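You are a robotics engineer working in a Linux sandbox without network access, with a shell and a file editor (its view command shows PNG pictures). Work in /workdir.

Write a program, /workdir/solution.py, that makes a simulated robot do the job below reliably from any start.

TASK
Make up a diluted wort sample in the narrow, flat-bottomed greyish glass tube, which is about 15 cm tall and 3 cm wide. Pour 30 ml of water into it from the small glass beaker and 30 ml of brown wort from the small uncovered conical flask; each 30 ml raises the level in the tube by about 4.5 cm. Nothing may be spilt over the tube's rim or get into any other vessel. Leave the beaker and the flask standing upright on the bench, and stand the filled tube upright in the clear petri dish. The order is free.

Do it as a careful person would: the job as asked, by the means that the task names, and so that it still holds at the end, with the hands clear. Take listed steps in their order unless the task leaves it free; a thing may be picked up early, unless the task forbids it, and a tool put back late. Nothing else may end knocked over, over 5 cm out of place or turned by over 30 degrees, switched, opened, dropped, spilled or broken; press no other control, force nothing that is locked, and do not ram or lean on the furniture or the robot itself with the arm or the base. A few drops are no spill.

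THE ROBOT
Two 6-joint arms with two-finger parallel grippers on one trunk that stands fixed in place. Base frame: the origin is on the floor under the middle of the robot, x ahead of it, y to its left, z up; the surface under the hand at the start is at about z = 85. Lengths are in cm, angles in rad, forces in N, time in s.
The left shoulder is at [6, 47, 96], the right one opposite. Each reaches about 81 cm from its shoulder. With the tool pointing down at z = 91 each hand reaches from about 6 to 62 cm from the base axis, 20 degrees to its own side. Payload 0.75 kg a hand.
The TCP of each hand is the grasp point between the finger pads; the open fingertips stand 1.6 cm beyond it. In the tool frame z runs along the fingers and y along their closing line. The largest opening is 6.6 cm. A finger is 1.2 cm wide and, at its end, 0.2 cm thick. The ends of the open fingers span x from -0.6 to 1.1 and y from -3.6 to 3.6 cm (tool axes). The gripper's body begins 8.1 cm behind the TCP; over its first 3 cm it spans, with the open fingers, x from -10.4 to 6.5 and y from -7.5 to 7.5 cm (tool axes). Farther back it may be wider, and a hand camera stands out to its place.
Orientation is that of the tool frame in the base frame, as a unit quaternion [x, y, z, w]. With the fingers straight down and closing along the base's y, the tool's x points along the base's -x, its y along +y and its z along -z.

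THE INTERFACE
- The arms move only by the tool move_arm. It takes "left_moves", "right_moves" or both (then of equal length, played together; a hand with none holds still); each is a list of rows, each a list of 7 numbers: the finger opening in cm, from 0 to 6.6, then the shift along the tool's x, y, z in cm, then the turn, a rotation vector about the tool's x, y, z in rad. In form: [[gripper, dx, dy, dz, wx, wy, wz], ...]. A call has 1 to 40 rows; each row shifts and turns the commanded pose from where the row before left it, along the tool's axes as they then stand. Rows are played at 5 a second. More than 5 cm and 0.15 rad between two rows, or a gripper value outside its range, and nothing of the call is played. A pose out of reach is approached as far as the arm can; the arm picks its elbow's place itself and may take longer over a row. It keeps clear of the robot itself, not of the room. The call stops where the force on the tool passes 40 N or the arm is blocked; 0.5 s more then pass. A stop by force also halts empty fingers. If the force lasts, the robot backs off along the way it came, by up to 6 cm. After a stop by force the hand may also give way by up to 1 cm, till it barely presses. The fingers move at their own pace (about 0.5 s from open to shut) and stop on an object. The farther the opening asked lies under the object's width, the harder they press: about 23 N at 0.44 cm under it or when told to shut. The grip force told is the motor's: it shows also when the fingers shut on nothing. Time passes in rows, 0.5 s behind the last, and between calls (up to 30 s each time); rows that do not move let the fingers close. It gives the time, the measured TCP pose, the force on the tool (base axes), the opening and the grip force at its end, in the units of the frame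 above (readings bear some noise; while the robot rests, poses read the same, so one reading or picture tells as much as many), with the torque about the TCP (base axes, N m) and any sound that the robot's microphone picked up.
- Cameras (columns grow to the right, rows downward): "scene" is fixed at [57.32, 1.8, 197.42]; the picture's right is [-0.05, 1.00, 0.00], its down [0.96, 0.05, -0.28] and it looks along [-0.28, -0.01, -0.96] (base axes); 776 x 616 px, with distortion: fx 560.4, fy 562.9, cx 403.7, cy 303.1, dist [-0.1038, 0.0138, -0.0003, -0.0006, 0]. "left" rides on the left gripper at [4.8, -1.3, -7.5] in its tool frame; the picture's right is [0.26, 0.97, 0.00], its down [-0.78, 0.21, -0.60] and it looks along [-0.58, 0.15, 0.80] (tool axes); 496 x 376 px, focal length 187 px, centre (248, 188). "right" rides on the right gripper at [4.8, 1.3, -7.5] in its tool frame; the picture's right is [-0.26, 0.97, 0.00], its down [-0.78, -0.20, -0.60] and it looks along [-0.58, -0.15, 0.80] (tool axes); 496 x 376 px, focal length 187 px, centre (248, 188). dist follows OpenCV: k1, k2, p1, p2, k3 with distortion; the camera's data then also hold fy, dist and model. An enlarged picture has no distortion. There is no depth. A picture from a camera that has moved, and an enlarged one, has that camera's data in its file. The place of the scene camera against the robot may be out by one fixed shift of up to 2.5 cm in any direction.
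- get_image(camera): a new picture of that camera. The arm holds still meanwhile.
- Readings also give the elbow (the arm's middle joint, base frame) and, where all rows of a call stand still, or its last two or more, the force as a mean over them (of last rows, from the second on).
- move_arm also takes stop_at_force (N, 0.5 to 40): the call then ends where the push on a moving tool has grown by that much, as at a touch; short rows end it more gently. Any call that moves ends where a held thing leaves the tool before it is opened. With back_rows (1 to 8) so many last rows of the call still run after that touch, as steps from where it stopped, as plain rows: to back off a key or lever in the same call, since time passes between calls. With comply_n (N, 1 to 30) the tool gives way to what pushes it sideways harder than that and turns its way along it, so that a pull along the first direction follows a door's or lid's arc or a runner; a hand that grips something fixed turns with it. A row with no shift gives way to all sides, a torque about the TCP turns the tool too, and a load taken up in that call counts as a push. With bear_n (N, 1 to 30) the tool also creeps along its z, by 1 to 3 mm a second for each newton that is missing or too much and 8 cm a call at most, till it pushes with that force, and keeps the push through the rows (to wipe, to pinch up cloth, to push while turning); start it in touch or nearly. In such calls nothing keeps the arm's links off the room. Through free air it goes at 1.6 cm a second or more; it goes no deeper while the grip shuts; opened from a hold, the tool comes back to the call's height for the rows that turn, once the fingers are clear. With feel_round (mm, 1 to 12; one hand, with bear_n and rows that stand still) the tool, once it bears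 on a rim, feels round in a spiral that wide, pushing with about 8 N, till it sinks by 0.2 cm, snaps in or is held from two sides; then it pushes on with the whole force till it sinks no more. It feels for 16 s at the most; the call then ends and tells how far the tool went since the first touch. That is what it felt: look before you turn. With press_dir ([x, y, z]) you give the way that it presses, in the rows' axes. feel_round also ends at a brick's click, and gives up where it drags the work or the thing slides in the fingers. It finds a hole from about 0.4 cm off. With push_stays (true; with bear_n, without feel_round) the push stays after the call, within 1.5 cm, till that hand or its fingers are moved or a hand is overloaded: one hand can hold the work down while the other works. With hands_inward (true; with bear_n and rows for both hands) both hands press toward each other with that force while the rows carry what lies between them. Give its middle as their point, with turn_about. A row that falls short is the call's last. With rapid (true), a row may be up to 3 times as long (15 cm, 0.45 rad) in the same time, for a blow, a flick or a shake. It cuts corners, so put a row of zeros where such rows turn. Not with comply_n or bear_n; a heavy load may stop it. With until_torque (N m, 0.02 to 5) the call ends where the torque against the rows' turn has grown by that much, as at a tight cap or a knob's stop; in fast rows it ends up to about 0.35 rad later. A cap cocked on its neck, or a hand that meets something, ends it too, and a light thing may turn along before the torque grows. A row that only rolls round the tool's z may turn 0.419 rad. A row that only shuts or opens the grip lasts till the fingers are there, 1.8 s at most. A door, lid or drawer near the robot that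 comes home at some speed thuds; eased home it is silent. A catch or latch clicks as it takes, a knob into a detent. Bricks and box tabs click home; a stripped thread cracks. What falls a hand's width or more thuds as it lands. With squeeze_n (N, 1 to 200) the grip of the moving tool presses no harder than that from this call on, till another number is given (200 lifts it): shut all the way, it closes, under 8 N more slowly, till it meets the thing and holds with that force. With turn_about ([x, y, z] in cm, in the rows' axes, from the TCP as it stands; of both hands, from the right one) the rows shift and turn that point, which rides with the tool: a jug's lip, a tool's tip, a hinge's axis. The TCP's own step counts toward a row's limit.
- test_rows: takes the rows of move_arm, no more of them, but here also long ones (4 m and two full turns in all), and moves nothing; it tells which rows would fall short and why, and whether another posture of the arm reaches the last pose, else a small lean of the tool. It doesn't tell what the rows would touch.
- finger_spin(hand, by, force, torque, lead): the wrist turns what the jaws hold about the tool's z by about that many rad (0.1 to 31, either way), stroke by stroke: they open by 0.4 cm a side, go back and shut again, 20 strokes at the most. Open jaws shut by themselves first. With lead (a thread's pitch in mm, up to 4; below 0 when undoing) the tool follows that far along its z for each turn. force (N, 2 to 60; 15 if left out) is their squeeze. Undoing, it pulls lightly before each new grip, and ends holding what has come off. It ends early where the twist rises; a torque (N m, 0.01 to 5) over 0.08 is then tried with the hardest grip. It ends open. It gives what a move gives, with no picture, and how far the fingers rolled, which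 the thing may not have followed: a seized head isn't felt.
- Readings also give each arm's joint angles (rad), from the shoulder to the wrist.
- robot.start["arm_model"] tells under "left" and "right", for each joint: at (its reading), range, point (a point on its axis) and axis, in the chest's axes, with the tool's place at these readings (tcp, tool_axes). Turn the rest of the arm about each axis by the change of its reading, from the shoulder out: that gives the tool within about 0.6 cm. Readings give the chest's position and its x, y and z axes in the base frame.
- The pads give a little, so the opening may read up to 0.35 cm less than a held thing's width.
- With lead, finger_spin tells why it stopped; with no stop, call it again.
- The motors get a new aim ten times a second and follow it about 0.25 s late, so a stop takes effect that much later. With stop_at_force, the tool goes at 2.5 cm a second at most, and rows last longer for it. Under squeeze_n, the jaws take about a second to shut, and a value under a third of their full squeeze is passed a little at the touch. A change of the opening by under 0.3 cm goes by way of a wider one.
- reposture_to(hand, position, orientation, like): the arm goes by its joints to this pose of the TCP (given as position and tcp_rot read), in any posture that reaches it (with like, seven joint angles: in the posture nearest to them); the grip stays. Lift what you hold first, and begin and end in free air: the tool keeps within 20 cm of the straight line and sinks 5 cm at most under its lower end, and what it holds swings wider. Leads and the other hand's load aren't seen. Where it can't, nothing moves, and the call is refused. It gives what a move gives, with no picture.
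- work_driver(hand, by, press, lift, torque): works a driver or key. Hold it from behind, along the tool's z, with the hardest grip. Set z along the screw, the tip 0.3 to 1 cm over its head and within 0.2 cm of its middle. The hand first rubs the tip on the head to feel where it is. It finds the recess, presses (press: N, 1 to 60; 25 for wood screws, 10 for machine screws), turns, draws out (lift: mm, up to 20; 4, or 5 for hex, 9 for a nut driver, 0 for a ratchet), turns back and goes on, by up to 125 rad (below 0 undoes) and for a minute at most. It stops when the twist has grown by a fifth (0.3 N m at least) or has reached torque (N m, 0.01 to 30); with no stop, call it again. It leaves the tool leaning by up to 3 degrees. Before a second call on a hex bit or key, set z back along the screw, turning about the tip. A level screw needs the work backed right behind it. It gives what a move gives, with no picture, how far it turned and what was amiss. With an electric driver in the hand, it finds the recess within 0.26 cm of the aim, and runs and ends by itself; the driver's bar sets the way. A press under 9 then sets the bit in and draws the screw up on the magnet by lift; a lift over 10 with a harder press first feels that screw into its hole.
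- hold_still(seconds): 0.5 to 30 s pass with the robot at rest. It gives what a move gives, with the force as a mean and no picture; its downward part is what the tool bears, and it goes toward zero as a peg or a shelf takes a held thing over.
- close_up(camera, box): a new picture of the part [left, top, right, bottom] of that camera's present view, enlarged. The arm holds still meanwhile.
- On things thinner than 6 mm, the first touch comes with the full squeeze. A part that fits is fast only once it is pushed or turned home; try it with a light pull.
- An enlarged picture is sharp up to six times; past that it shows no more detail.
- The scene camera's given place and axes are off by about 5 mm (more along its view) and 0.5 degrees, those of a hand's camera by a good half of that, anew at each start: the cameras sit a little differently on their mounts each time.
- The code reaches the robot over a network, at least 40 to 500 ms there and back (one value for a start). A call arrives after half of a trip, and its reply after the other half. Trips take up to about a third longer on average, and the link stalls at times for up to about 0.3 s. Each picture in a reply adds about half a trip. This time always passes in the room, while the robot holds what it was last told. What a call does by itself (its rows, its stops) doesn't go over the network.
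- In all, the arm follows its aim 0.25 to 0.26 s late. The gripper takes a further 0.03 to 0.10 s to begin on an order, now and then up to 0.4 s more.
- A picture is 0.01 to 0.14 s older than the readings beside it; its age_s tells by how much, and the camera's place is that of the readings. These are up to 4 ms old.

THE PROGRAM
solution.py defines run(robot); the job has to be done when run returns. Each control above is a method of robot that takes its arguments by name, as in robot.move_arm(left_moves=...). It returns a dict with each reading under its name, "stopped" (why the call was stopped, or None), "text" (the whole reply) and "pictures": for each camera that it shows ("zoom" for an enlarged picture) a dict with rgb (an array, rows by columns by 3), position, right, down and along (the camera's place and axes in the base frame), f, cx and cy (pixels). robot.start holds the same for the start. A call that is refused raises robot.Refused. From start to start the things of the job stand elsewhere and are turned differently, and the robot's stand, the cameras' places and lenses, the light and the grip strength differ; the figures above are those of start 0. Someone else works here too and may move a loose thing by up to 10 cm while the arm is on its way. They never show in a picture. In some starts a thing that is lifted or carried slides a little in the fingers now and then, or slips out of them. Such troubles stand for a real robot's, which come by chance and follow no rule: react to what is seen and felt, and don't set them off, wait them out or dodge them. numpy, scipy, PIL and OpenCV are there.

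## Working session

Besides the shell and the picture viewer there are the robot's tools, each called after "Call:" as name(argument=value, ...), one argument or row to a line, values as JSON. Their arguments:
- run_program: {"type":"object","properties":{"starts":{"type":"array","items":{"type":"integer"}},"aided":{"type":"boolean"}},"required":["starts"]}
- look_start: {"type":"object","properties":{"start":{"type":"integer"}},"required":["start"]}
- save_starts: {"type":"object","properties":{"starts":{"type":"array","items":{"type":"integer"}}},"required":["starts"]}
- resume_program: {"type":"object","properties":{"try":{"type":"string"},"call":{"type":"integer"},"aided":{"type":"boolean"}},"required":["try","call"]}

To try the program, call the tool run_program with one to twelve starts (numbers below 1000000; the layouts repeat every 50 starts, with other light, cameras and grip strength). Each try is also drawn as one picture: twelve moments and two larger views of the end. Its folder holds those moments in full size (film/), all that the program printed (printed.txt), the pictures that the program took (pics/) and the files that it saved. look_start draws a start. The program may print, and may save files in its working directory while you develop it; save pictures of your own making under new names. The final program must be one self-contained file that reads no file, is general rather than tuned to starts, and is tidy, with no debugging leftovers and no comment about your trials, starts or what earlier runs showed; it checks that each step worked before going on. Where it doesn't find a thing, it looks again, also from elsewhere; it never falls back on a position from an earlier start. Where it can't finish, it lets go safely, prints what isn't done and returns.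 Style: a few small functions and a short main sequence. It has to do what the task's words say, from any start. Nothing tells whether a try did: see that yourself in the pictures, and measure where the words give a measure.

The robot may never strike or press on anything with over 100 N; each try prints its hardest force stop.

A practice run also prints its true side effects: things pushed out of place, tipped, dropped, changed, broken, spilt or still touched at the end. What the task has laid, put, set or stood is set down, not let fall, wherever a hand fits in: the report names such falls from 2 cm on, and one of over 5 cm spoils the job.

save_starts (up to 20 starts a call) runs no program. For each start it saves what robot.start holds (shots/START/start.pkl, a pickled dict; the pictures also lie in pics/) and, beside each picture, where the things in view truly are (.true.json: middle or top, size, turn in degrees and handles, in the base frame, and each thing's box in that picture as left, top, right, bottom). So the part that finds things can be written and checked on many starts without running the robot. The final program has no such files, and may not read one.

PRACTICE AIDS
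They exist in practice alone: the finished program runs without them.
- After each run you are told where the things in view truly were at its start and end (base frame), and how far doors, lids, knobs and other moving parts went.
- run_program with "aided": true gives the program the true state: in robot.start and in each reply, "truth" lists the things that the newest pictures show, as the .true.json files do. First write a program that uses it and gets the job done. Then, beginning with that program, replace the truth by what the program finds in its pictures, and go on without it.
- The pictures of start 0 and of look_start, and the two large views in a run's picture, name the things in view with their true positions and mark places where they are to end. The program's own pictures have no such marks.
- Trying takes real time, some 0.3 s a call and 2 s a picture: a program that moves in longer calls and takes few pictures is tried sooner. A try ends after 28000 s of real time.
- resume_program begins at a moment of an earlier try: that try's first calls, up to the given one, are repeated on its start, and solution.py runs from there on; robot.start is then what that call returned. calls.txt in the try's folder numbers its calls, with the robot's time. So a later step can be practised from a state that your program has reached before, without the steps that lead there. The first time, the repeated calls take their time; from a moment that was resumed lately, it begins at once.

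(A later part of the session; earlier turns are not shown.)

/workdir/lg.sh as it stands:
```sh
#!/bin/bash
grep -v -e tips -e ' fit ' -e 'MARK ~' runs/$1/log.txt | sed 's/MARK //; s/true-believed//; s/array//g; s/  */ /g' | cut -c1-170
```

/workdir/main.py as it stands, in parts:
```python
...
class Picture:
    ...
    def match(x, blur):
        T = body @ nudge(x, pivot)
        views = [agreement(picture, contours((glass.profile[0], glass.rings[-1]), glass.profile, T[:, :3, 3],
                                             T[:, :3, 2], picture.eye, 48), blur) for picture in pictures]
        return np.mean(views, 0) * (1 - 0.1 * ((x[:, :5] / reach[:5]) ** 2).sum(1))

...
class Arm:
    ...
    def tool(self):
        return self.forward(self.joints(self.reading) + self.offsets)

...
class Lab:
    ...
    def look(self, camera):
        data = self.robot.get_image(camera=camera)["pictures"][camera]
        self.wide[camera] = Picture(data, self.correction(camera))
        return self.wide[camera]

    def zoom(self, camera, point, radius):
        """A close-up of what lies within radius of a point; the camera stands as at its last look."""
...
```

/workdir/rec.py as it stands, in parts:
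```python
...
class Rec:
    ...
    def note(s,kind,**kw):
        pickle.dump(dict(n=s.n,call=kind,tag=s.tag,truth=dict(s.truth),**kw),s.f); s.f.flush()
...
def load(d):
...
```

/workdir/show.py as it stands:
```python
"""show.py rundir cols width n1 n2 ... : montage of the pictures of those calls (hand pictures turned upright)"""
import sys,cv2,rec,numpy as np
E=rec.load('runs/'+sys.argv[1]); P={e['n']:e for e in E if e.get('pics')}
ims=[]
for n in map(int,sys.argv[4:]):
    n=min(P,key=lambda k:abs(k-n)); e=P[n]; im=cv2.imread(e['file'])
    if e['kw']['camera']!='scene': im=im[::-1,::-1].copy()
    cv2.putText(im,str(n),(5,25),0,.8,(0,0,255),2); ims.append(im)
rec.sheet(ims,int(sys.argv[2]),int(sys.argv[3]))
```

View /workdir/m.png

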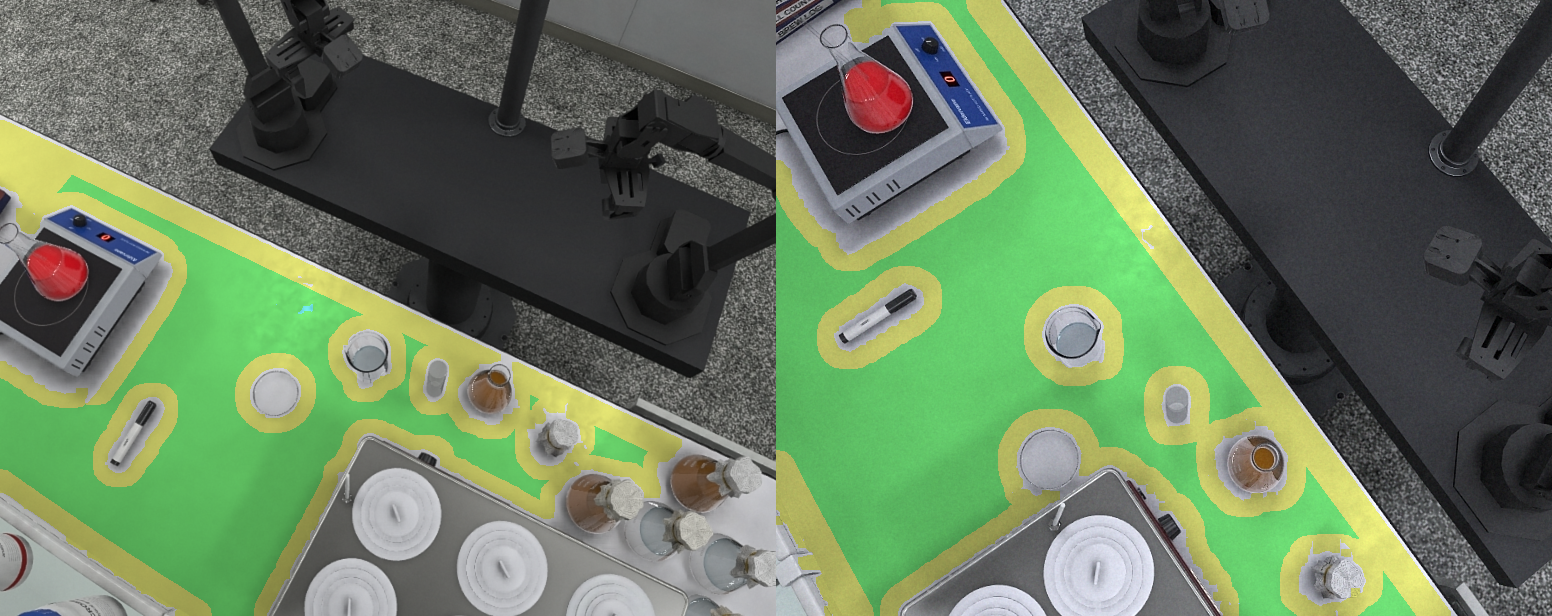

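```bash
cd /workdir; bash lg.sh 028_start686 | sed -n 1,75p
```

```text
#49 t=152 calib [ 0.05 0.2 -0.55] [ 0.27 -0.7 0.26 0.39 -0.08 -0.43 -1.23 0.02 0.26 -0.9 -0.45 -0.49 2.2 -0.29 -0.15] 0.068
#54 t=152 survey [('flask', ([ 0.28, -0.34])), ('beaker', ([ 0.21, -0.34])), ('dish', ([ 0.26, -0.23])), ('tube', ([ 0.27, -0.26]))]
#54 t=152 plan beaker right -1 [ 1.23 1.87 0.04 5.5 10.95 -0.04 -0.02] -0.18 [0.81 4.82 0.81 2.87 1.63 2.87]
#56 t=168 hover beaker w=6.60 tilt 0.6 true 0 [-0.33 0.44 -5.07] lag [ 0.09 -0.07 0.15]
#59 t=171 before grip beaker w=6.60 tilt 0.2 true 0 [-0.25 0.36 0.06] lag [ 0.03 -0.01 -0. ]
#61 t=174 gripped beaker w=0.40 tilt 0.2 true 1 [-0.6 -0.38 0.29] lag [-0.01 0.01 -0.25]
#62 t=176 lifted beaker w=0.39 tilt 1.0 true 1 [-0.53 -0.41 0.31] lag [-0.03 -0. -1.03]
#66 t=182 held beaker w=0.39 tilt 0.2 true 0 [-0.67 -0.39 0.39] lag [-0.06 0.12 -0.05]
#73 t=191 down -0.5 beaker w=0.39 tilt 0.3 true 1 [-0.72 -0.43 0.37] lag [ 0.23 -0.14 0.2 ]
#76 t=196 released beaker w=6.57 tilt 0.3 true 0 [-0.7 -0.44 0.36] lag [ 0.22 -0.13 0.2 ]
#84 t=205 survey [('flask', ([ 0.29, -0.37])), ('beaker', ([ 0.22, -0.33])), ('dish', ([ 0.28, -0.24])), ('tube', ([ 0.26, -0.28]))]
#84 t=205 plan flask left 1 [ 0.24 -1.69 -0.35 12.63 16.81 -0.07 -0.03] 0.14 [1.69 4.33 1.29 3.48 1.29 4.23 1.44 4.36]
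#84 t=205 watch [ 0.75 21.26 28.8 1. ] -0.17 [0.91 1.73 1.51 3.43 2.37]
#84 t=205 station flask [39.5 -5. 85. ] 1.18
#84 t=205 plan beaker right -1 [ 1.33 3.05 -0. 16.87 5.5 -0.12 -0.11] -0.03 [1.02 3.34 0.86 1.58 0.86 6.31 1.33 6.31]
#84 t=205 watch [-1.09 26.17 30.17 1.04] -0.22 [1.47 0.96 2.1 3.41 4.8 ]
#84 t=205 station beaker [39.5 -5. 85. ] 1.18
#84 t=205 plan tube right 1 [ 0.19 -0.38 -0.25 11.73 5.55 -0.57 -0.62] -0.68 [0.99 0.93 0.57 2.17 0.55 1.75]
#84 t=205 station tube [39.5 -5. 85. ] 0.96
#84 t=205 plan flask left 1 [ 0.2 -1.66 -0.44 16.29 16.93 -0.28 -0. ] 0.14 [1.58 4.33 1.08 3.48 1.08 4.09 1.24 3.98]
#84 t=205 watch [ 0.88 21.05 29.29 1. ] -0.09 [0.92 1.89 1.53 3.05 1.03]
#84 t=205 station flask [ 39.5 -10. 85. ] 1.17
#84 t=205 plan beaker right -1 [ 1.48 3.05 -0.02 15.84 5.55 -0.03 -0.1 ] 0.08 [0.95 1.95 0.94 1.5 0.96 7.5 1.41 7.68]
#84 t=205 watch [-1.09 27.04 29.95 1.03] -0.25 [1.34 0.96 1.01 4.01 6.44]
#84 t=205 station beaker [ 39.5 -10. 85. ] 1.17
#84 t=205 plan tube right -1 [ 0.19 1.63 0.44 14. 6.19 -0.39 -0.48] -0.68 [1.77 2.49 0.53 1.98 0.53 1.57]
#84 t=205 station tube [ 39.5 -10. 85. ] 0.92
#84 t=205 plan flask left 1 [ 0.23 -1.18 -0.94 15.39 15.56 0.1 -0.18] 0.12 [1.81 4.33 1.01 2.91 1.01 3.69 1.16 2.97]
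#84 t=205 watch [ 0.72 21.14 27.9 0.97] -0.2 [0.93 1.74 1.52 2.89 1.46]
#84 t=205 station flask [44.5 -9. 85. ] 1.15
#84 t=205 plan beaker right -1 [ 1.32 3.05 -0.13 16.99 5.5 -0.1 -0.02] -0.05 [1.03 2.09 0.85 1.36 0.85 6.53 1.32 7.11]
#84 t=205 watch [-1.1 26.02 30.29 1.03] -0.22 [1.01 0.96 2.27 3.89 5.63]
#84 t=205 station beaker [44.5 -9. 85. ] 1.15
#84 t=205 plan tube right -1 [ 0.17 1.77 0.3 12.33 6.06 -0.53 -0.33] -0.69 [1.78 1.36 0.55 1.94 0.53 1.53]
#84 t=205 station tube [44.5 -9. 85. ] 0.89
#84 t=205 plan flask left -1 [ 0.26 -0.41 -0.08 16.65 17. -0.09 0.1 ] 0.16 [1.47 1.06 1.09 2.64 1.09 2.71 1.13 2.29]
#84 t=205 watch [-1. 21.06 29.92 1. ] -0.01 [1.22 1.96 1.5 3.36 3.38]
#84 t=205 station flask [36. -1. 85.] 1.05
#84 t=205 plan beaker right -1 [ 1.27 3.05 -0.03 16.69 5.5 -0.08 0.1 ] -0.09 [1.08 2.98 0.85 1.64 0.85 5.28 1.27 5.28]
#84 t=205 watch [-1.1 25.7 30.05 1.03] -0.2 [1.65 0.96 2.72 3.38 4.17]
#84 t=205 station beaker [36. -1. 85.] 1.05
#84 t=205 plan tube right -1 [ 0.2 1.79 0.28 8.33 5.73 -0.77 -0.54] -0.7 [1.63 5.89 0.57 2.01 0.56 1.57]
#84 t=205 station tube [36. -1. 85.] 0.85
#84 t=205 plan flask left 1 [ 0.19 -1.78 -0.34 15.15 14.4 -0.01 0.06] 0.13 [1.23 4.33 1. 3.05 1. 3.27 1.04 2.87]
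#84 t=205 watch [ 0.91 18.06 30.01 1. ] -0.14 [1.15 1.26 1.54 2.93 0.93]
#84 t=205 station flask [ 36. -14. 85.] 1.0
#84 t=205 plan beaker right -1 [ 1.52 3.05 -0.02 14.64 11.74 -0.01 -0.05] 0.12 [0.98 2.2 0.96 2.03 0.98 7.62 1.64 8.43]
#84 t=205 watch [-1.12 27.2 29.6 1.03] -0.26 [1.29 0.97 1.02 4.51 8.29]
#84 t=205 station beaker [ 36. -14. 85.] 1.0
#84 t=205 plan tube right -1 [ 0.2 1.14 0.95 16.99 5.5 -0.18 0.11] -0.76 [1.47 2.08 0.46 1.71 0.45 1.36]
#84 t=205 station tube [ 36. -14. 85.] 0.63
#84 t=205 plan tube left -1 [ 0.51 1.55 -0.46 12.85 15.42 -0.12 -0.2 ] 0.12 [1.4 1.34 1.04 3.46 1.04 4.7 ]
#86 t=246 hover tube w=6.60 tilt 0.3 true 0 [-0.25 0.08 -4.98] lag [-0.01 0.19 -0.02]
#92 t=251 before grip tube w=6.60 tilt 0.1 true 0 [-0.32 0.37 0.08] lag [ 0.06 -0.08 -0.08]
#94 t=254 gripped tube w=2.85 tilt 0.1 true 1 [-0.3 0.27 -0.03] lag [0.05 0.11 0.03]
#95 t=257 lifted tube w=2.54 tilt 0.7 true 12 [-0.08 0.18 -2.69] lag [-0.15 -0.03 -0.36]
#101 t=265 held tube w=2.54 tilt 0.2 true 13 [-0.08 0.27 -2.67] lag [ 0.08 0.04 -0.13]
#107 t=273 down 0.1 tube w=2.54 tilt 2.6 true 12 [-0.19 0.37 -2.73] lag [ 0.38 -0.26 2.73]
#108 t=274 move_arm TEXT ["left hand out of reach, approached as far as the arm can: row 1 (row 1: the arm can't take that pose from this posture; short by 0.0 cm and 0.0
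#108 t=274 MISHAP the left hand fell short
#119 t=283 survey [('flask', ([ 0.28, -0.35])), ('beaker', ([ 0.22, -0.35])), ('dish', ([ 0.25, -0.25])), ('tube', ([22.35, 13.63]))]
#119 t=283 plan flask left 1 [ 0.24 -1.13 -1.17 12.54 16.11 0.02 -0.11] 0.12 [1.83 3.3 1.01 2.84 1.01 0.98 1.21 0.98]
#119 t=283 watch [ 0.94 19.72 29.91 1. ] -0.07 [1.33 1.5 1.51 2.56 0.94]
#119 t=283 station flask [ 36.5 -13.5 85. ] 1.04
#119 t=283 plan beaker right -1 [ 1.52 3.04 -0. 14.47 11.04 0.01 0.02] 0.12 [0.99 2.13 0.96 1.95 0.97 4.14 1.61 4.14]
#119 t=283 watch [-1.11 27.08 29.42 1.04] -0.26 [1.29 0.95 1. 4.43 1.95]
#119 t=283 station beaker [ 36.5 -13.5 85. ] 1.04
#119 t=283 plan tube left -1 [ 0.28 0.93 0.52 9.42 5.5 -0.18 -0.06] -0.33 [1.08 1.53 0.69 0.96 0.69 0.82]
#119 t=283 station tube [ 36.5 -13.5 85. ] 1.03
#119 t=283 plan tube left -1 [ 0.34 1.92 -1.14 12.38 13.19 0.02 0.42] -2.02 [ 0.78 -0.23 0.78 0.38 1.03 1.03]
#123 t=308 move_arm TEXT ['stopped in row 1 (left hand): the force on the tool passed its limit at 40 N (the readings are from after the stop); the commanded pose is now 
#123 t=308 MISHAP stopped in row 1 (left hand): the force on the tool passed its limit at 40 N (the readings are from after the stop); the commanded pose is now the measu
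#132 t=321 survey [('flask', ([ 0.31, -0.3 ])), ('beaker', ([ 0.21, -0.33])), ('dish', ([ 0.25, -0.23])), ('tube', ([22.38, 13.59]))]
#132 t=321 plan flask left 1 [ 0.22 -1.88 -0.39 17. 14.9 0.07 0.02] 0.15 [0.99 3.9 1.06 3.13 1.06 0.98 1.2 0.98]
#132 t=321 watch [ 0.91 19.58 30.13 1. ] -0.09 [1.3 1.53 1.52 2.64 0.93]
```

View /workdir/runs/028_start686/film.png

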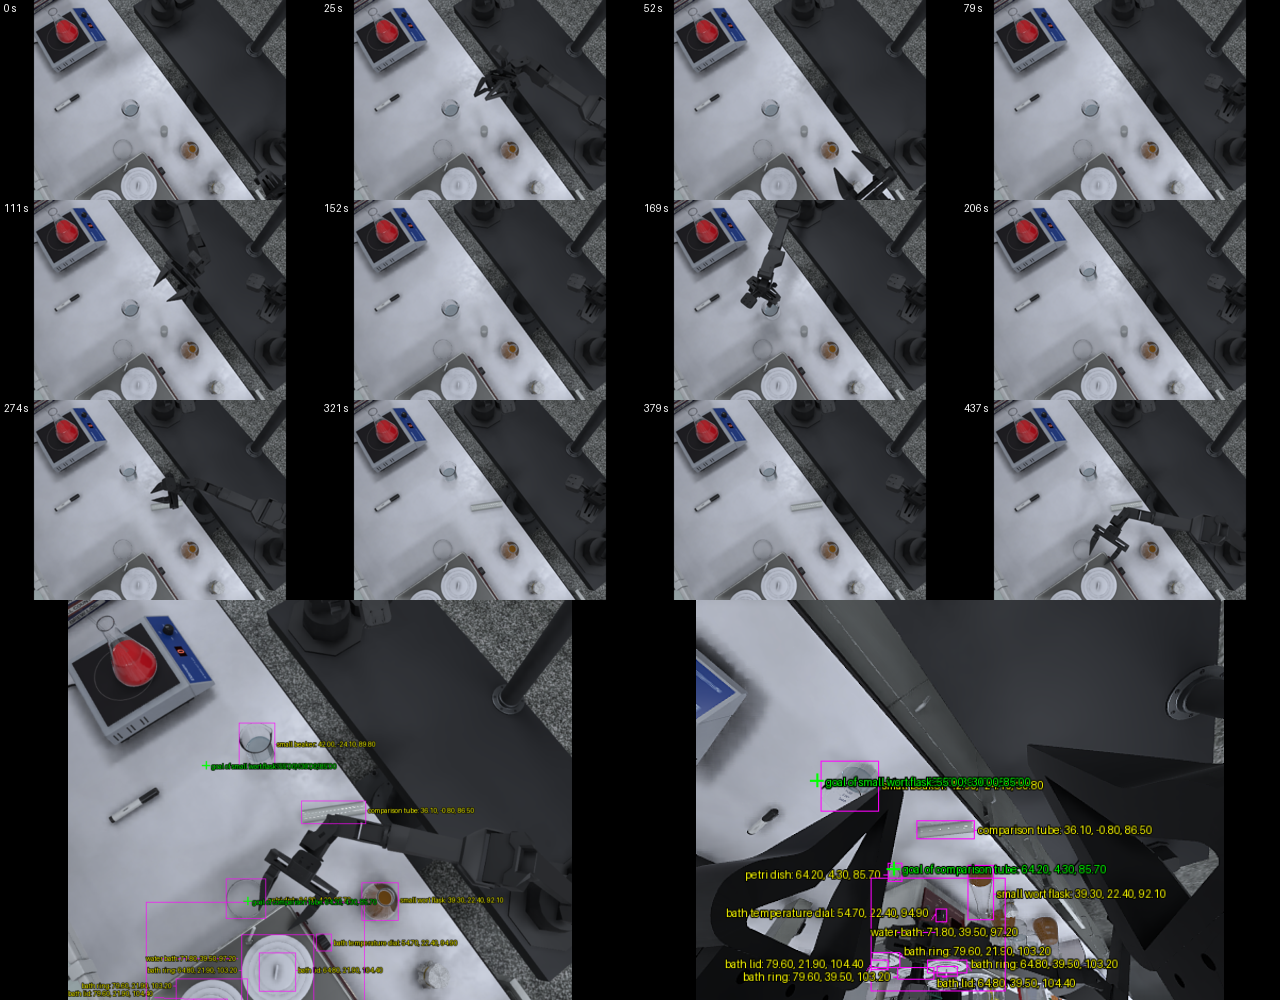

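```bash
cd /workdir; cat > sl.py <<'E'
"""slides of held things"""
import glob,re,numpy as np
for d in sorted(glob.glob('runs/0[12]*/log.txt')):
    last=None
    for l in open(d):
        m=re.match(r'#(\d+) t=\d+ MARK (.*) (tube|flask|beaker) w=([\d.]+) tilt ([\d.]+) true (\d+) true-believed \[(.*?)\]',l)
        if 'MISHAP' in l and ('left the tool' in l or 'slipped' in l): print(d[5:-8],'LOST',last and last[0],l[:14]); last=None
        if not m: continue
        n,tag,g,w,t,tt,v=m.groups(); v=np.array(v.split(),float); cur=(g,float(w),float(tt)-float(t),v)
        if tag in('gripped','measured'): last=cur; continue
        if tag.startswith(('down','released','hover','before')): last=None
        if last and tag in('~','held'):
            if (np.linalg.norm(v-last[3])>0.7 or abs(cur[2]-last[2])>4): print(d[5:-8],n,tag,g,'w',last[1],cur[1],'tilt',t,tt,'shift',(v-last[3]).round(1))
            last=cur
            if tag=='held': last=None
E
python3 sl.py; bash lg.sh 028_start686 | grep -v -e plan -e watch -e station | sed -n '20,50p' | cut -c1-150; grep ' fit ' runs/028_start686/log.txt | sed -n 10,30p
```

```text
013_start0 252 held beaker w 1.14 0.62 tilt 50.5 54 shift [ 0.2 -0.5  0.4]
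016_start17 LOST flask #95 t=256 MISH
016_start4 24 ~ beaker w 0.29 0.29 tilt 0.9 4 shift [ 0.3 -0.1 -0.6]
017_start14 500 ~ beaker w 0.4 0.4 tilt 0.4 1 shift [ 0.2 -0.7  0.2]
017_start14 627 ~ beaker w 0.4 0.4 tilt 0.5 0 shift [ 0.2 -0.7  0.2]
017_start2 137 ~ flask w 3.29 3.29 tilt 1.2 2 shift [ 0.7 -0.4  0.4]
017_start2 165 ~ beaker w 0.39 0.39 tilt 42.9 44 shift [-0.2 -0.7  0. ]
017_start5 16 ~ beaker w 0.38 0.4 tilt 0.2 8 shift [-0.5  0.  -1.8]
017_start5 144 ~ flask w 3.3 3.3 tilt 0.3 3 shift [-0.2 -0.1  0.3]
017_start5 LOST tube #278 t=357 MIS
018_start17 196 ~ tube w 2.91 2.91 tilt 1.0 1 shift [-0.4 -0.4  0.6]
018_start2 110 ~ flask w 3.31 3.31 tilt 0.7 2 shift [ 0.5 -0.5  0.4]
018_start2 187 ~ beaker w 0.34 0.34 tilt 1.4 1 shift [0.7 0.1 0.1]
019_start17 40 ~ flask w 3.46 3.42 tilt 53.1 50 shift [-0.2 -0.6 -0.4]
019_start17 156 ~ flask w 3.42 3.42 tilt 1.6 8 shift [-0.   0.2  0.2]
019_start17 LOST beaker #184 t=278 MIS
019_start17 365 ~ tube w 2.94 2.94 tilt 0.9 3 shift [-0.5 -0.5  0.5]
019_start2 270 ~ beaker w 0.37 0.39 tilt 0.7 3 shift [0.6 0.2 0.2]
019_start2 329 ~ beaker w 0.39 0.39 tilt 0.8 2 shift [0.7 0.3 0.2]
019_start56 61 ~ tube w 3.03 2.89 tilt 0.2 1 shift [ 0.1  0.2 -3.2]
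019_start56 94 ~ flask w 3.43 3.43 tilt 52.3 45 shift [ 1.   1.  -0.7]
019_start56 224 ~ flask w 3.43 3.43 tilt 96.2 80 shift [ 0.3 -0.7 -0.1]
019_start56 231 ~ flask w 3.43 3.43 tilt 96.6 79 shift [ 0.3 -0.7 -0.1]
019_start56 243 ~ flask w 3.43 3.43 tilt 96.7 79 shift [ 0.2 -0.7 -0.2]
019_start56 252 ~ flask w 3.43 3.43 tilt 53.5 36 shift [0.1 0.7 0.2]
019_start56 253 ~ flask w 3.43 3.43 tilt 1.9 24 shift [-0.1  0.   1.6]
019_start59 98 ~ flask w 3.26 3.26 tilt 53.1 52 shift [-0.5  0.3 -0.4]
022_start5 166 ~ flask w 3.3 3.27 tilt 0.3 4 shift [-0.1 -0.2  0.3]
022_start5 281 ~ tube w 2.73 2.65 tilt 0.8 1 shift [-0.3 -0.1 -2.1]
022_start56 207 ~ beaker w 0.58 0.58 tilt 0.4 3 shift [-0.5 -0.5  0. ]
022_start59 50 ~ flask w 3.29 3.26 tilt 52.9 51 shift [-0.5 -0.2 -0.5]
022_start59 116 ~ flask w 3.26 3.26 tilt 0.7 0 shift [-0.6  0.8 -0.2]
023_start2 144 ~ flask w 3.3 3.3 tilt 0.9 1 shift [ 0.5 -0.3  0.5]
023_start21 LOST flask #137 t=326 MIS
023_start21 347 ~ tube w 3.08 2.92 tilt 0.6 2 shift [-0.1  0.2 -3.1]
023_start23 168 ~ flask w 3.26 3.26 tilt 1.1 6 shift [-0.8 -0.2  0.2]
023_start34 91 ~ flask w 3.35 3.35 tilt 53.3 54 shift [-0.  -0.8  0. ]
023_start37 LOST beaker #67 t=186 MISH
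023_start37 276 ~ beaker w 0.71 0.55 tilt 1.3 7 shift [ 0.6 -0.1 -0.1]
023_start37 277 ~ beaker w 0.55 0.55 tilt 43.5 45 shift [ 0.1  0.1 -0.2]
023_start37 333 ~ beaker w 0.49 0.49 tilt 0.5 7 shift [0.2 0.2 0.1]
023_start5 160 ~ flask w 3.3 3.3 tilt 0.4 4 shift [-0.3 -0.4  0.1]
025_start111 118 ~ flask w 3.5 3.5 tilt 52.4 52 shift [-0.4 -0.8 -0.7]
025_start111 194 ~ flask w 3.48 3.48 tilt 1.2 1 shift [0.4 0.7 0.8]
025_start37 48 ~ tube w 2.9 2.89 tilt 1.1 0 shift [ 0.2 -0.1 -1.1]
025_start372 280 ~ beaker w 0.36 0.36 tilt 0.5 8 shift [ 0.2 -1.1  0.2]
025_start425 286 ~ beaker w 0.46 0.46 tilt 0.7 7 shift [0.3 0.3 0.1]
025_start425 287 ~ beaker w 0.46 0.37 tilt 0.7 11 shift [0.1 0.2 0. ]
028_start111 85 ~ flask w 3.42 3.42 tilt 52.8 53 shift [-0.2 -0.8 -0.7]
028_start111 155 ~ flask w 3.42 3.42 tilt 0.8 1 shift [0.3 0.8 0.7]
028_start372 48 ~ tube w 2.88 2.88 tilt 1.1 1 shift [-0.   0.  -1.5]
028_start372 LOST flask #78 t=162 MISH
028_start372 LOST flask #95 t=198 MISH
028_start372 LOST flask #115 t=240 MIS
028_start529 100 ~ flask w 3.47 3.47 tilt 52.4 52 shift [-0.9  0.2 -0.1]
028_start529 173 ~ flask w 3.45 3.45 tilt 1.1 1 shift [ 0.7 -0.3  0.4]
028_start529 209 ~ beaker w 0.37 0.37 tilt 42.7 43 shift [-0.6  0.5  0.1]
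028_start633 262 ~ beaker w 0.55 0.54 tilt 0.6 6 shift [ 0.2 -0.8  0.2]
028_start686 95 ~ tube w 2.85 2.54 tilt 0.7 12 shift [ 0.2 -0.1 -2.7]
028_start789 203 ~ beaker w 0.42 0.36 tilt 0.2 6 shift [-0.   0.2 -0.2]
028_start789 204 ~ beaker w 0.36 0.36 tilt 43.5 49 shift [ 0.5 -0.1  0.6]
028_start789 299 ~ tube w 2.88 2.85 tilt 0.4 1 shift [-0.  -0.2 -2.7]
#123 t=308 move_arm TEXT ['stopped in row 1 (left hand): the force on the tool passed its limit at 40 N (the readings are from after the stop); the co
#123 t=308 MISHAP stopped in row 1 (left hand): the force on the tool passed its limit at 40 N (the readings are from after the stop); the commanded p
#132 t=321 survey [('flask', ([ 0.31, -0.3 ])), ('beaker', ([ 0.21, -0.33])), ('dish', ([ 0.25, -0.23])), ('tube', ([22.38, 13.59]))]
#139 t=346 move_arm TEXT ['stopped in row 1 (left hand): the force on the tool passed its limit at 40 N (the readings are from after the stop); the co
#139 t=346 INCH [-0.87 0.96 0.73 1.32 1.28 -1.61]
#142 t=350 hover tube w=6.60 tilt 2.9 true 90 [-22.62 -13.84 -14.55] lag [0.05 0.25 3.55]
#145 t=352 move_arm TEXT ['stopped in row 7 (left hand): the force on the tool passed its limit at 40 N (the readings are from after the stop); the co
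#145 t=352 INCH [-0.87 0.96 0.75 1.37 1.28 -1.66]
#153 t=364 move_arm TEXT ['stopped in row 4 (left hand): the force on the tool passed its limit at 40 N (the readings are from after the stop); the co
#153 t=364 MISHAP stopped in row 4 (left hand): the force on the tool passed its limit at 40 N (the readings are from after the stop); the commanded p
#162 t=379 survey [('flask', ([ 0.3 , -0.35])), ('beaker', ([ 0.21, -0.34])), ('dish', ([ 0.24, -0.25])), ('tube', ([22.35, 13.64]))]
#167 t=405 move_arm TEXT ['stopped in row 1 (left hand): the force on the tool passed its limit at 40 N (the readings are from after the stop); the co
#167 t=405 INCH [-0.87 0.92 0.79 1.31 1.23 -1.62]
#172 t=410 hover tube w=6.60 tilt 2.8 true 90 [-22.56 -13.99 -14.52] lag [0.03 0.33 3.51]
#175 t=413 move_arm TEXT ['stopped in row 5 (left hand): the force on the tool passed its limit at 40 N (the readings are from after the stop); the co
#175 t=413 INCH [-0.87 0.92 0.8 1.33 1.22 -1.64]
#192 t=436 MISHAP row 1 steps farther than a row can; nothing moved
#193 t=436 MISHAP row 1 steps farther than a row can; nothing moved
#194 t=436 MISHAP row 1 steps farther than a row can; nothing moved
#195 t=436 MISHAP row 1 steps farther than a row can; nothing moved
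#196 t=436 MISHAP row 1 steps farther than a row can; nothing moved
#197 t=436 MISHAP row 1 steps farther than a row can; nothing moved
#198 t=436 MISHAP row 1 steps farther than a row can; nothing moved
#198 t=436 END cpu 71 {'beaker': ([42.0, -24.1, 89.8], 0), 'tube': ([36.1, -0.8, 86.5], 90), 'flask': ([39.3, 22.4, 92.1], 0), 'dish': ([64.2, 4.3, 85
#88 t=246 fit tube [44.76  9.03 85.  ] 0.44
#113 t=283 fit flask [39.58 22.05 85.  ] 0.68
#114 t=283 fit beaker [ 42.22 -24.45  85.  ] 0.64
#115 t=283 fit dish [64.45  4.05 85.  ] 0.8
#116 t=283 fit tube [40.57  5.08 85.  ] 0.02
#117 t=283 fit tube [58.13 14.36 85.  ] 0.22
#118 t=283 fit tube [58.48 12.81 85.  ] 0.46
#119 t=283 fit tube [58.45 12.83 85.  ] 0.45
#129 t=321 fit flask [39.61 22.1  85.  ] 0.68
#130 t=321 fit beaker [ 42.21 -24.43  85.  ] 0.64
#131 t=321 fit dish [64.45  4.07 85.  ] 0.81
#132 t=321 fit tube [58.48 12.79 85.  ] 0.41
#144 t=350 fit tube [58.43 12.83 85.  ] 0.39
#159 t=379 fit flask [39.6  22.05 85.  ] 0.68
#160 t=379 fit beaker [ 42.21 -24.44  85.  ] 0.64
#161 t=379 fit dish [64.44  4.05 85.  ] 0.8
#162 t=379 fit tube [58.45 12.84 85.  ] 0.44
#174 t=410 fit tube [58.46 12.82 85.  ] 0.4
```

```bash
cd /workdir; python3 - <<'E'
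import rec,numpy as np
E=rec.load('runs/028_start686')
for e in E:
    if 'read' in e and (100<=e['n']<=110 or 120<=e['n']<=124 or 186<=e['n']<=193):
        r=e['read']; print(e['n'],e['call'],np.array(r['left_position']),np.array(r['left_contact_force']),r['left_grip_width'],np.array(r['left_joint angles']), np.array(e['kw'].get('left_moves',[[0]])[0]))
E
grep '#108' runs/028_start686/log.txt | cut -c1-700; python3 show.py 028_start686 2 600 118 87; bash lg.sh 028_start372 | grep -v -e plan -e watch -e station | sed -n '16,42p' | cut -c1-130
```

```text
100 move_arm [ 39.13  -5.28 100.2 ] [-2.   4.7 -4.1] 2.54 [ 1.19  0.49  0.    1.41 -1.16  0.68  1.43] [ 0.   -0.81 -0.05 -0.31  0.   -0.02 -0.01]
101 move_arm [ 39.18  -5.3  100.41] [ 2.8 -9.4 -5.1] 2.54 [ 1.19  0.49  0.    1.41 -1.17  0.68  1.45] [ 0.   -0.75 -0.04 -0.42  0.   -0.01 -0.01]
102 move_arm [39.15 -5.44 99.83] [-0.5 -3.6  5.5] 2.54 [ 1.19  0.49  0.    1.42 -1.2   0.66  1.49] [ 0.    0.24 -0.07  0.06  0.    0.01  0.  ]
103 move_arm [39.19 -5.45 99.21] [-0.6 -4.1  6. ] 2.54 [ 1.19  0.5   0.    1.43 -1.22  0.65  1.51] [ 0.    0.14 -0.    0.08  0.    0.    0.  ]
104 move_arm [39.23 -5.46 98.89] [-0.4 -3.2  6.4] 2.54 [ 1.19  0.51  0.    1.44 -1.24  0.65  1.53] [ 0.    0.14 -0.    0.08  0.    0.    0.  ]
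105 move_arm [39.27 -5.5  98.88] [ 0.5 -4.3  9.6] 2.54 [ 1.19  0.51  0.    1.45 -1.26  0.65  1.55] [ 0.    0.14 -0.    0.08  0.    0.    0.  ]
106 move_arm [39.36 -5.56 98.86] [ 0.4 -5.7 12.3] 2.54 [ 1.19  0.51  0.    1.45 -1.29  0.64  1.58] [ 0.    0.14 -0.    0.08  0.    0.    0.  ]
107 move_arm [39.44 -5.62 98.86] [ 0.6 -3.4 15.2] 2.54 [ 1.19  0.51  0.    1.45 -1.31  0.64  1.6 ] [ 0.    0.14 -0.    0.08  0.    0.    0.  ]
108 move_arm [39.43 -5.61 98.78] [-0.9  4.9 -1.1] 3.15 [ 1.19  0.51  0.    1.45 -1.31  0.64  1.6 ] [ 3.14  0.   -0.    0.    0.   -0.    0.  ]
109 move_arm [39.36 -5.26 97.94] [ 4.  -8.9  3. ] 6.6 [ 1.19  0.51  0.    1.51 -1.45  0.62  1.76] [ 6.6  -1.79  0.11 -0.95  0.01 -0.03 -0.01]
110 move_arm [ 38.79  -4.62 108.51] [ 0.3  0.7 -8.9] 6.6 [ 1.2   0.4   0.    1.28 -0.96  0.79  1.18] [ 6.6   4.36  0.07  1.4  -0.02  0.08  0.02]
120 move_arm [ 56.96  13.52 108.71] [-14.2  16.1  -3.6] 6.6 [ 0.87  0.59  0.    1.04 -1.23  1.21  1.55] [ 6.6  -0.04  0.09 -0.09 -0.   -0.01 -0.01]
121 move_arm [ 57.96  13.   106.11] [-15.1  17.9  -1.7] 6.6 [ 0.87  0.66  0.    1.03 -1.26  1.19  1.58] [ 6.6   0.81 -0.3   0.61 -0.   -0.    0.01]
122 move_arm [ 58.36  12.98 104.69] [ 4.8 -7.5 32.7] 6.6 [ 0.87  0.67  0.    1.12 -1.41  1.15  1.72] [ 6.6   1.25  0.09  0.37 -0.    0.01  0.01]
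123 move_arm [ 58.42  12.83 104.76] [ 1.6 -2.5  1.6] 6.6 [ 0.87  0.67  0.    1.11 -1.39  1.15  1.7 ] [ 6.6   1.36 -0.31  0.34 -0.02  0.04  0.01]
124 move_arm [ 58.41  12.86 104.87] [ 15.7 -18.2  -2.7] 6.6 [ 0.87  0.67  0.    1.11 -1.39  1.15  1.7 ] [ 6.6  -1.69  0.34 -0.45  0.01 -0.01 -0.03]
186 move_arm [ 58.65  12.58 104.75] [ 14.2 -18.3  31.5] 6.58 [ 0.88  0.72  0.    1.03 -1.4   1.21  1.7 ] [ 6.6  0.   0.   0.   0.  -0.   0. ]
187 move_arm [ 58.67  12.58 104.76] [-1.9  1.  32. ] 6.59 [ 0.88  0.72  0.    1.03 -1.4   1.21  1.71] [ 6.6  -0.25 -0.11 -0.05  0.   -0.   -0.01]
188 move_arm [ 58.67  12.58 104.75] [ 13.2 -17.2  33.7] 6.58 [ 0.88  0.72  0.    1.03 -1.4   1.21  1.71] [ 6.6  -0.94  0.03 -0.33  0.01 -0.   -0.01]
189 move_arm [ 58.68  12.58 104.76] [-6.4  4.9 33.8] 6.59 [ 0.88  0.72  0.    1.03 -1.4   1.21  1.72] [ 6.6  -0.25 -0.11 -0.05  0.   -0.   -0.01]
190 move_arm [ 58.69  12.57 104.77] [-7.3  6.8 29. ] 6.59 [ 0.88  0.72  0.    1.03 -1.4   1.21  1.72] [ 6.6  -0.94  0.02 -0.33  0.01 -0.   -0.01]
191 move_arm [ 58.71  12.57 104.79] [-5.7  6.6 32.5] 6.59 [ 0.88  0.72  0.    1.03 -1.41  1.21  1.72] [ 6.6  -0.14 -0.06 -0.03  0.   -0.   -0.  ]
#108 t=274 move_arm TEXT ["left hand out of reach, approached as far as the arm can: row 1 (row 1: the arm can't take that pose from this posture; short by 0.0 cm and 0.052 rad)"] None
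#108 t=274 MISHAP the left hand fell short
#62 t=128 released tube w=6.59 tilt 0.4 true 0 [0.47 0.8 0.33] lag [0.08 0.21 0.17]
#70 t=138 survey [('flask', ([-0.1 , -0.18])), ('beaker', ([0.01, 0.14])), ('dish', ([-0.17, 0.2 ])), ('tube', ([-0.04, 0.06]))]
#72 t=152 hover flask w=6.59 tilt 0.3 true 0 [ 0.2 0.15 -5.06] lag [-0.11 0.01 0.06]
#75 t=156 before grip flask w=6.59 tilt 0.1 true 0 [ 0.01 0.14 -0.05] lag [0.08 0.05 0.05]
#77 t=159 gripped flask w=3.28 tilt 0.2 true 2 [ 0.05 -0.2 0.23] lag [ 0.05 0.17 -0.13]
#78 t=162 move_arm TEXT ['stopped in row 12 (left hand): the held thing left the tool; the commanded pose is now the measured one'
#78 t=162 MISHAP stopped in row 12 (left hand): the held thing left the tool; the commanded pose is now the measured one
#86 t=171 survey [('flask', ([-0.13, -0.18])), ('beaker', ([0.03, 0.16])), ('dish', ([-0.17, 0.21])), ('tube', ([-0.04, 0.07]))]
#88 t=188 hover flask w=6.59 tilt 0.3 true 0 [ 0.04 0.02 -4.91] lag [ 0.07 0.16 -0.09]
#92 t=192 before grip flask w=6.59 tilt 0.3 true 0 [0.04 0.14 0.14] lag [ 0.09 0.01 -0.14]
#94 t=195 gripped flask w=3.31 tilt 0.1 true 1 [ 0.18 -0.2 0.23] lag [-0.06 0.07 -0.13]
#95 t=198 move_arm TEXT ['stopped in row 10 (left hand): the held thing left the tool; the commanded pose is now the measured one'
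#95 t=198 MISHAP stopped in row 10 (left hand): the held thing left the tool; the commanded pose is now the measured one
#103 t=210 survey [('flask', ([-0.13, -0.22])), ('beaker', ([0.02, 0.15])), ('dish', ([-0.16, 0.19])), ('tube', ([-0.05, 0.04]))]
#106 t=227 hover flask w=6.59 tilt 0.2 true 0 [ 0.14 0.11 -4.92] lag [ 0. 0.11 -0.08]
#112 t=234 before grip flask w=6.59 tilt 0.2 true 0 [ 0.18 0.14 -0.15] lag [-0.05 0.09 0.15]
#114 t=237 gripped flask w=3.28 tilt 0.7 true 1 [-0.04 -0.16 -0.27] lag [0.13 0.03 0.37]
#115 t=240 move_arm TEXT ['stopped in row 11 (left hand): the held thing left the tool; the commanded pose is now the measured one
#115 t=240 MISHAP stopped in row 11 (left hand): the held thing left the tool; the commanded pose is now the measured one
#123 t=252 survey [('flask', ([-0.12, -0.08])), ('beaker', ([0.03, 0.14])), ('dish', ([-0.17, 0.17])), ('tube', ([-0.04, 0.07]))]
#127 t=269 hover flask w=6.59 tilt 0.2 true 0 [ 0.11 0.07 -5.08] lag [-0.01 0.01 0.08]
#130 t=272 before grip flask w=6.59 tilt 0.2 true 0 [-0.06 0.03 0.1 ] lag [ 0.16 0.05 -0.1 ]
#132 t=276 gripped flask w=3.28 tilt 0.6 true 1 [ 0.13 -0.32 0.47] lag [ 0.01 0.15 -0.37]
#133 t=279 lifted flask w=3.28 tilt 0.9 true 1 [ 0.14 -0.18 0.48] lag [-0.05 -0.16 -0.55]
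#147 t=304 level 0.30 flask w=3.20 tilt 71.2 true 72 [-0.24 -0.24 0.41] lag [0.19 0.08 1.55]
#149 t=307 level 0.30 flask w=3.20 tilt 71.3 true 72 [-0.23 -0.22 0.46] lag [0.19 0.06 1.49]
#151 t=307 held flask w=3.20 tilt 71.3 true 72 [-0.23 -0.22 0.36] lag [0.19 0.06 1.49]
```

View /workdir/m.png

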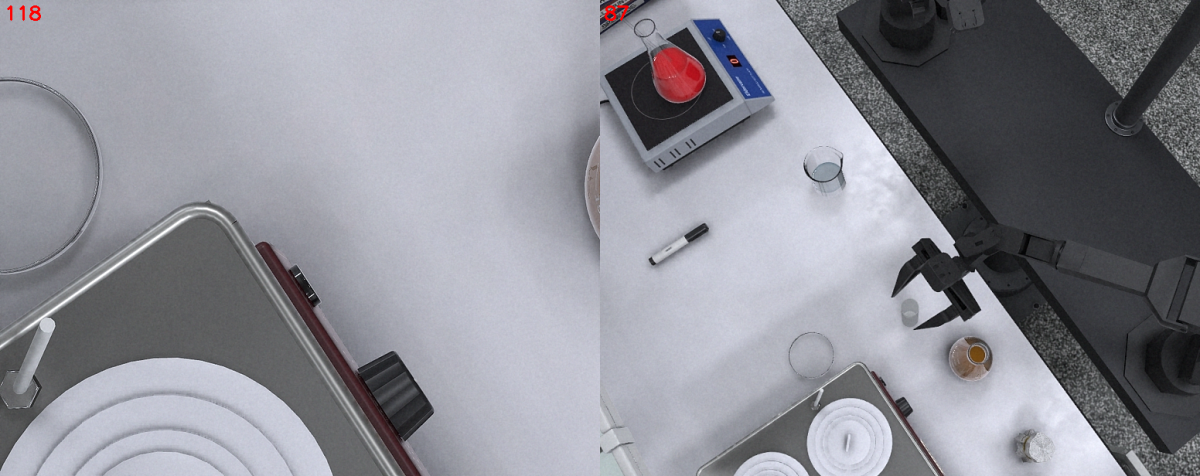

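```bash
cd /workdir; cat dev_solution.py; cat > solution.py <<'E'
import sys; sys.path.insert(0,'/workdir')
import importlib, harness, pickle, numpy as np
importlib.reload(harness)
def job(r):
    import main as M
    lab=M.Lab(r)
    lab.scene_correction,lab.arms[0].offsets,lab.arms[1].offsets=pickle.load(open('/workdir/runs/028_start686/calib.pkl','rb'))
    arm=lab.arms[0]
    lab.look('scene'); lab.zoom('scene',arm.tool[:3,3]-4*M.UP,10); lab.look('left')
    r.note('mark',mark='x',tool=arm.tool)
    print(r.truth['tube'])
def run(robot): harness.run(robot,job)
E
```

```text
import sys; sys.path.insert(0,'/workdir')
import harness
def run(robot): harness.run(robot,None,True)
```

Call:
resume_program(
  try="028_start686",
  call=101,
  aided=true,
)

```text
start 686: the program ran to its end; ended at 265 s after 0 calls; force stops 0; side effects: colour tube is still touched; picture: runs/029_start686/film.png
truly, at the start (base frame, cm): small beaker middle [51.1, -7.7, 89.8], turned -20.0 degrees; comparison tube middle [44.5, 9.3, 92.5], turned -19.0 degrees; culture bench top [55.0, -30.0, 85.0], turned -180.0 degrees; small wort flask middle [39.3, 22.4, 92.1], turned -83.0 degrees; petri dish middle [64.2, 4.3, 85.7], turned -51.0 degrees; paper cover middle [47.2, 53.0, 101.0], turned -177.0 degrees; paper cover middle [35.5, 69.6, 101.3], turned -177.0 degrees; paper cover middle [39.3, 42.3, 89.3], turned 180.0 degrees; paper cover middle [47.1, 64.5, 100.9], turned -155.0 degrees; thin glass rod middle [56.9, -55.8, 109.2], turned 180.0 degrees; large wort flask middle [47.2, 53.0, 93.8], turned -177.0 degrees; indicator flask middle [56.4, -56.0, 104.5], turned 180.0 degrees; hot plate dial middle [44.4, -63.5, 93.1], turned to 0.0 degrees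 (shut 0.0, open 270.0); large wort flask middle [35.5, 69.6, 93.8], turned -177.0 degrees; large water flask middle [47.1, 64.5, 93.8], turned -155.0 degrees; bath lid middle [64.8, 39.5, 104.4], turned -126.0 degrees
truly, at the end (base frame, cm): small beaker middle [42.0, -24.1, 89.8], turned -5.0 degrees; comparison tube middle [39.4, -4.9, 94.2], turned -47.0 degrees; culture bench top [55.0, -30.0, 85.0], turned -180.0 degrees; small wort flask middle [39.3, 22.4, 92.1], turned -83.0 degrees; petri dish middle [64.2, 4.3, 85.7], turned -51.0 degrees; bath power button middle [55.4, 16.7, 95.2], slid to -0.0 (shut 0.0, open 0.2); third bench drawer middle [43.8, -9.5, 71.6], slid to 0.0 (shut 0.0, open 36.0); bath temperature dial middle [54.7, 22.4, 94.9], turned to 0.0 degrees (shut 0.0, open 300.0); bath ring middle [64.8, 21.9, 103.2], turned -180.0 degrees; bath lid middle [64.8, 21.9, 104.4], turned -132.0 degrees
truly, parts that move: hot plate dial turns from 0 (shut) to 270 (open) degrees: 0 at the start, 0 to 0 on the way, 0 at the end; bath temperature dial turns from 0 (shut) to 300 (open) degrees: 0 at the start, 0 to 0 on the way, 0 at the end; bath power button slides from 0 (shut) to 2 (open) mm: -0 at the start, -0 to -0 on the way, -0 at the end; second bench drawer slides from 0 (shut) to 360 (open) mm: 30 at the start, 30 to 30 on the way, 30 at the end; third bench drawer slides from 0 (shut) to 360 (open) mm: 0 at the start, 0 to 0 on the way, 0 at the end
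EXC KeyError('left')
```

```bash
cd /workdir; sed -i "s/    lab=M.Lab(r)/    r.start['pictures']={c:r.get_image(camera=c)['pictures'][c] for c in ('left','right')}; lab=M.Lab(r)/" solution.py
```

```text
(no output)
```

Call:
resume_program(
  try="028_start686",
  call=101,
  aided=true,
)

```text
start 686: the program ran to its end; ended at 266 s after 5 calls; force stops 0; side effects: colour tube is still touched; picture: runs/030_start686/film.png
truly, at the start (base frame, cm): small beaker middle [51.1, -7.7, 89.8], turned -20.0 degrees; comparison tube middle [44.5, 9.3, 92.5], turned -19.0 degrees; culture bench top [55.0, -30.0, 85.0], turned -180.0 degrees; small wort flask middle [39.3, 22.4, 92.1], turned -83.0 degrees; petri dish middle [64.2, 4.3, 85.7], turned -51.0 degrees; paper cover middle [47.2, 53.0, 101.0], turned -177.0 degrees; paper cover middle [35.5, 69.6, 101.3], turned -177.0 degrees; paper cover middle [39.3, 42.3, 89.3], turned 180.0 degrees; paper cover middle [47.1, 64.5, 100.9], turned -155.0 degrees; thin glass rod middle [56.9, -55.8, 109.2], turned 180.0 degrees; large wort flask middle [47.2, 53.0, 93.8], turned -177.0 degrees; indicator flask middle [56.4, -56.0, 104.5], turned 180.0 degrees; hot plate dial middle [44.4, -63.5, 93.1], turned to 0.0 degrees (shut 0.0, open 270.0); large wort flask middle [35.5, 69.6, 93.8], turned -177.0 degrees; large water flask middle [47.1, 64.5, 93.8], turned -155.0 degrees; bath lid middle [64.8, 39.5, 104.4], turned -126.0 degrees
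truly, at the end (base frame, cm): small beaker middle [42.0, -24.1, 89.8], turned -5.0 degrees; comparison tube middle [39.4, -4.9, 94.2], turned -47.0 degrees; culture bench top [55.0, -30.0, 85.0], turned -180.0 degrees; small wort flask middle [39.3, 22.4, 92.1], turned -83.0 degrees; petri dish middle [64.2, 4.3, 85.7], turned -51.0 degrees; bath power button middle [55.4, 16.7, 95.2], slid to -0.0 (shut 0.0, open 0.2); third bench drawer middle [43.8, -9.5, 71.6], slid to 0.0 (shut 0.0, open 36.0); bath temperature dial middle [54.7, 22.4, 94.9], turned to 0.0 degrees (shut 0.0, open 300.0); bath ring middle [64.8, 21.9, 103.2], turned -180.0 degrees; bath lid middle [64.8, 21.9, 104.4], turned -132.0 degrees
truly, parts that move: hot plate dial turns from 0 (shut) to 270 (open) degrees: 0 at the start, 0 to 0 on the way, 0 at the end; bath power button slides from 0 (shut) to 2 (open) mm: -0 at the start, -0 to -0 on the way, -0 at the end; third bench drawer slides from 0 (shut) to 360 (open) mm: 0 at the start, 0 to 0 on the way, 0 at the end; bath temperature dial turns from 0 (shut) to 300 (open) degrees: 0 at the start, 0 to 0 on the way, 0 at the end
{'name': 'comparison tube', 'centre': [39.4, -4.9, 94.2], 'size': [3.2, 3.2, 15.0], 'yaw': -47.0, 'tilt': 13, 'foot_top_z': [86.5, 102.0]}
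```

```bash
cd /workdir; python3 show.py 030_start686 2 700 4 5
```

```text
(no output)
```

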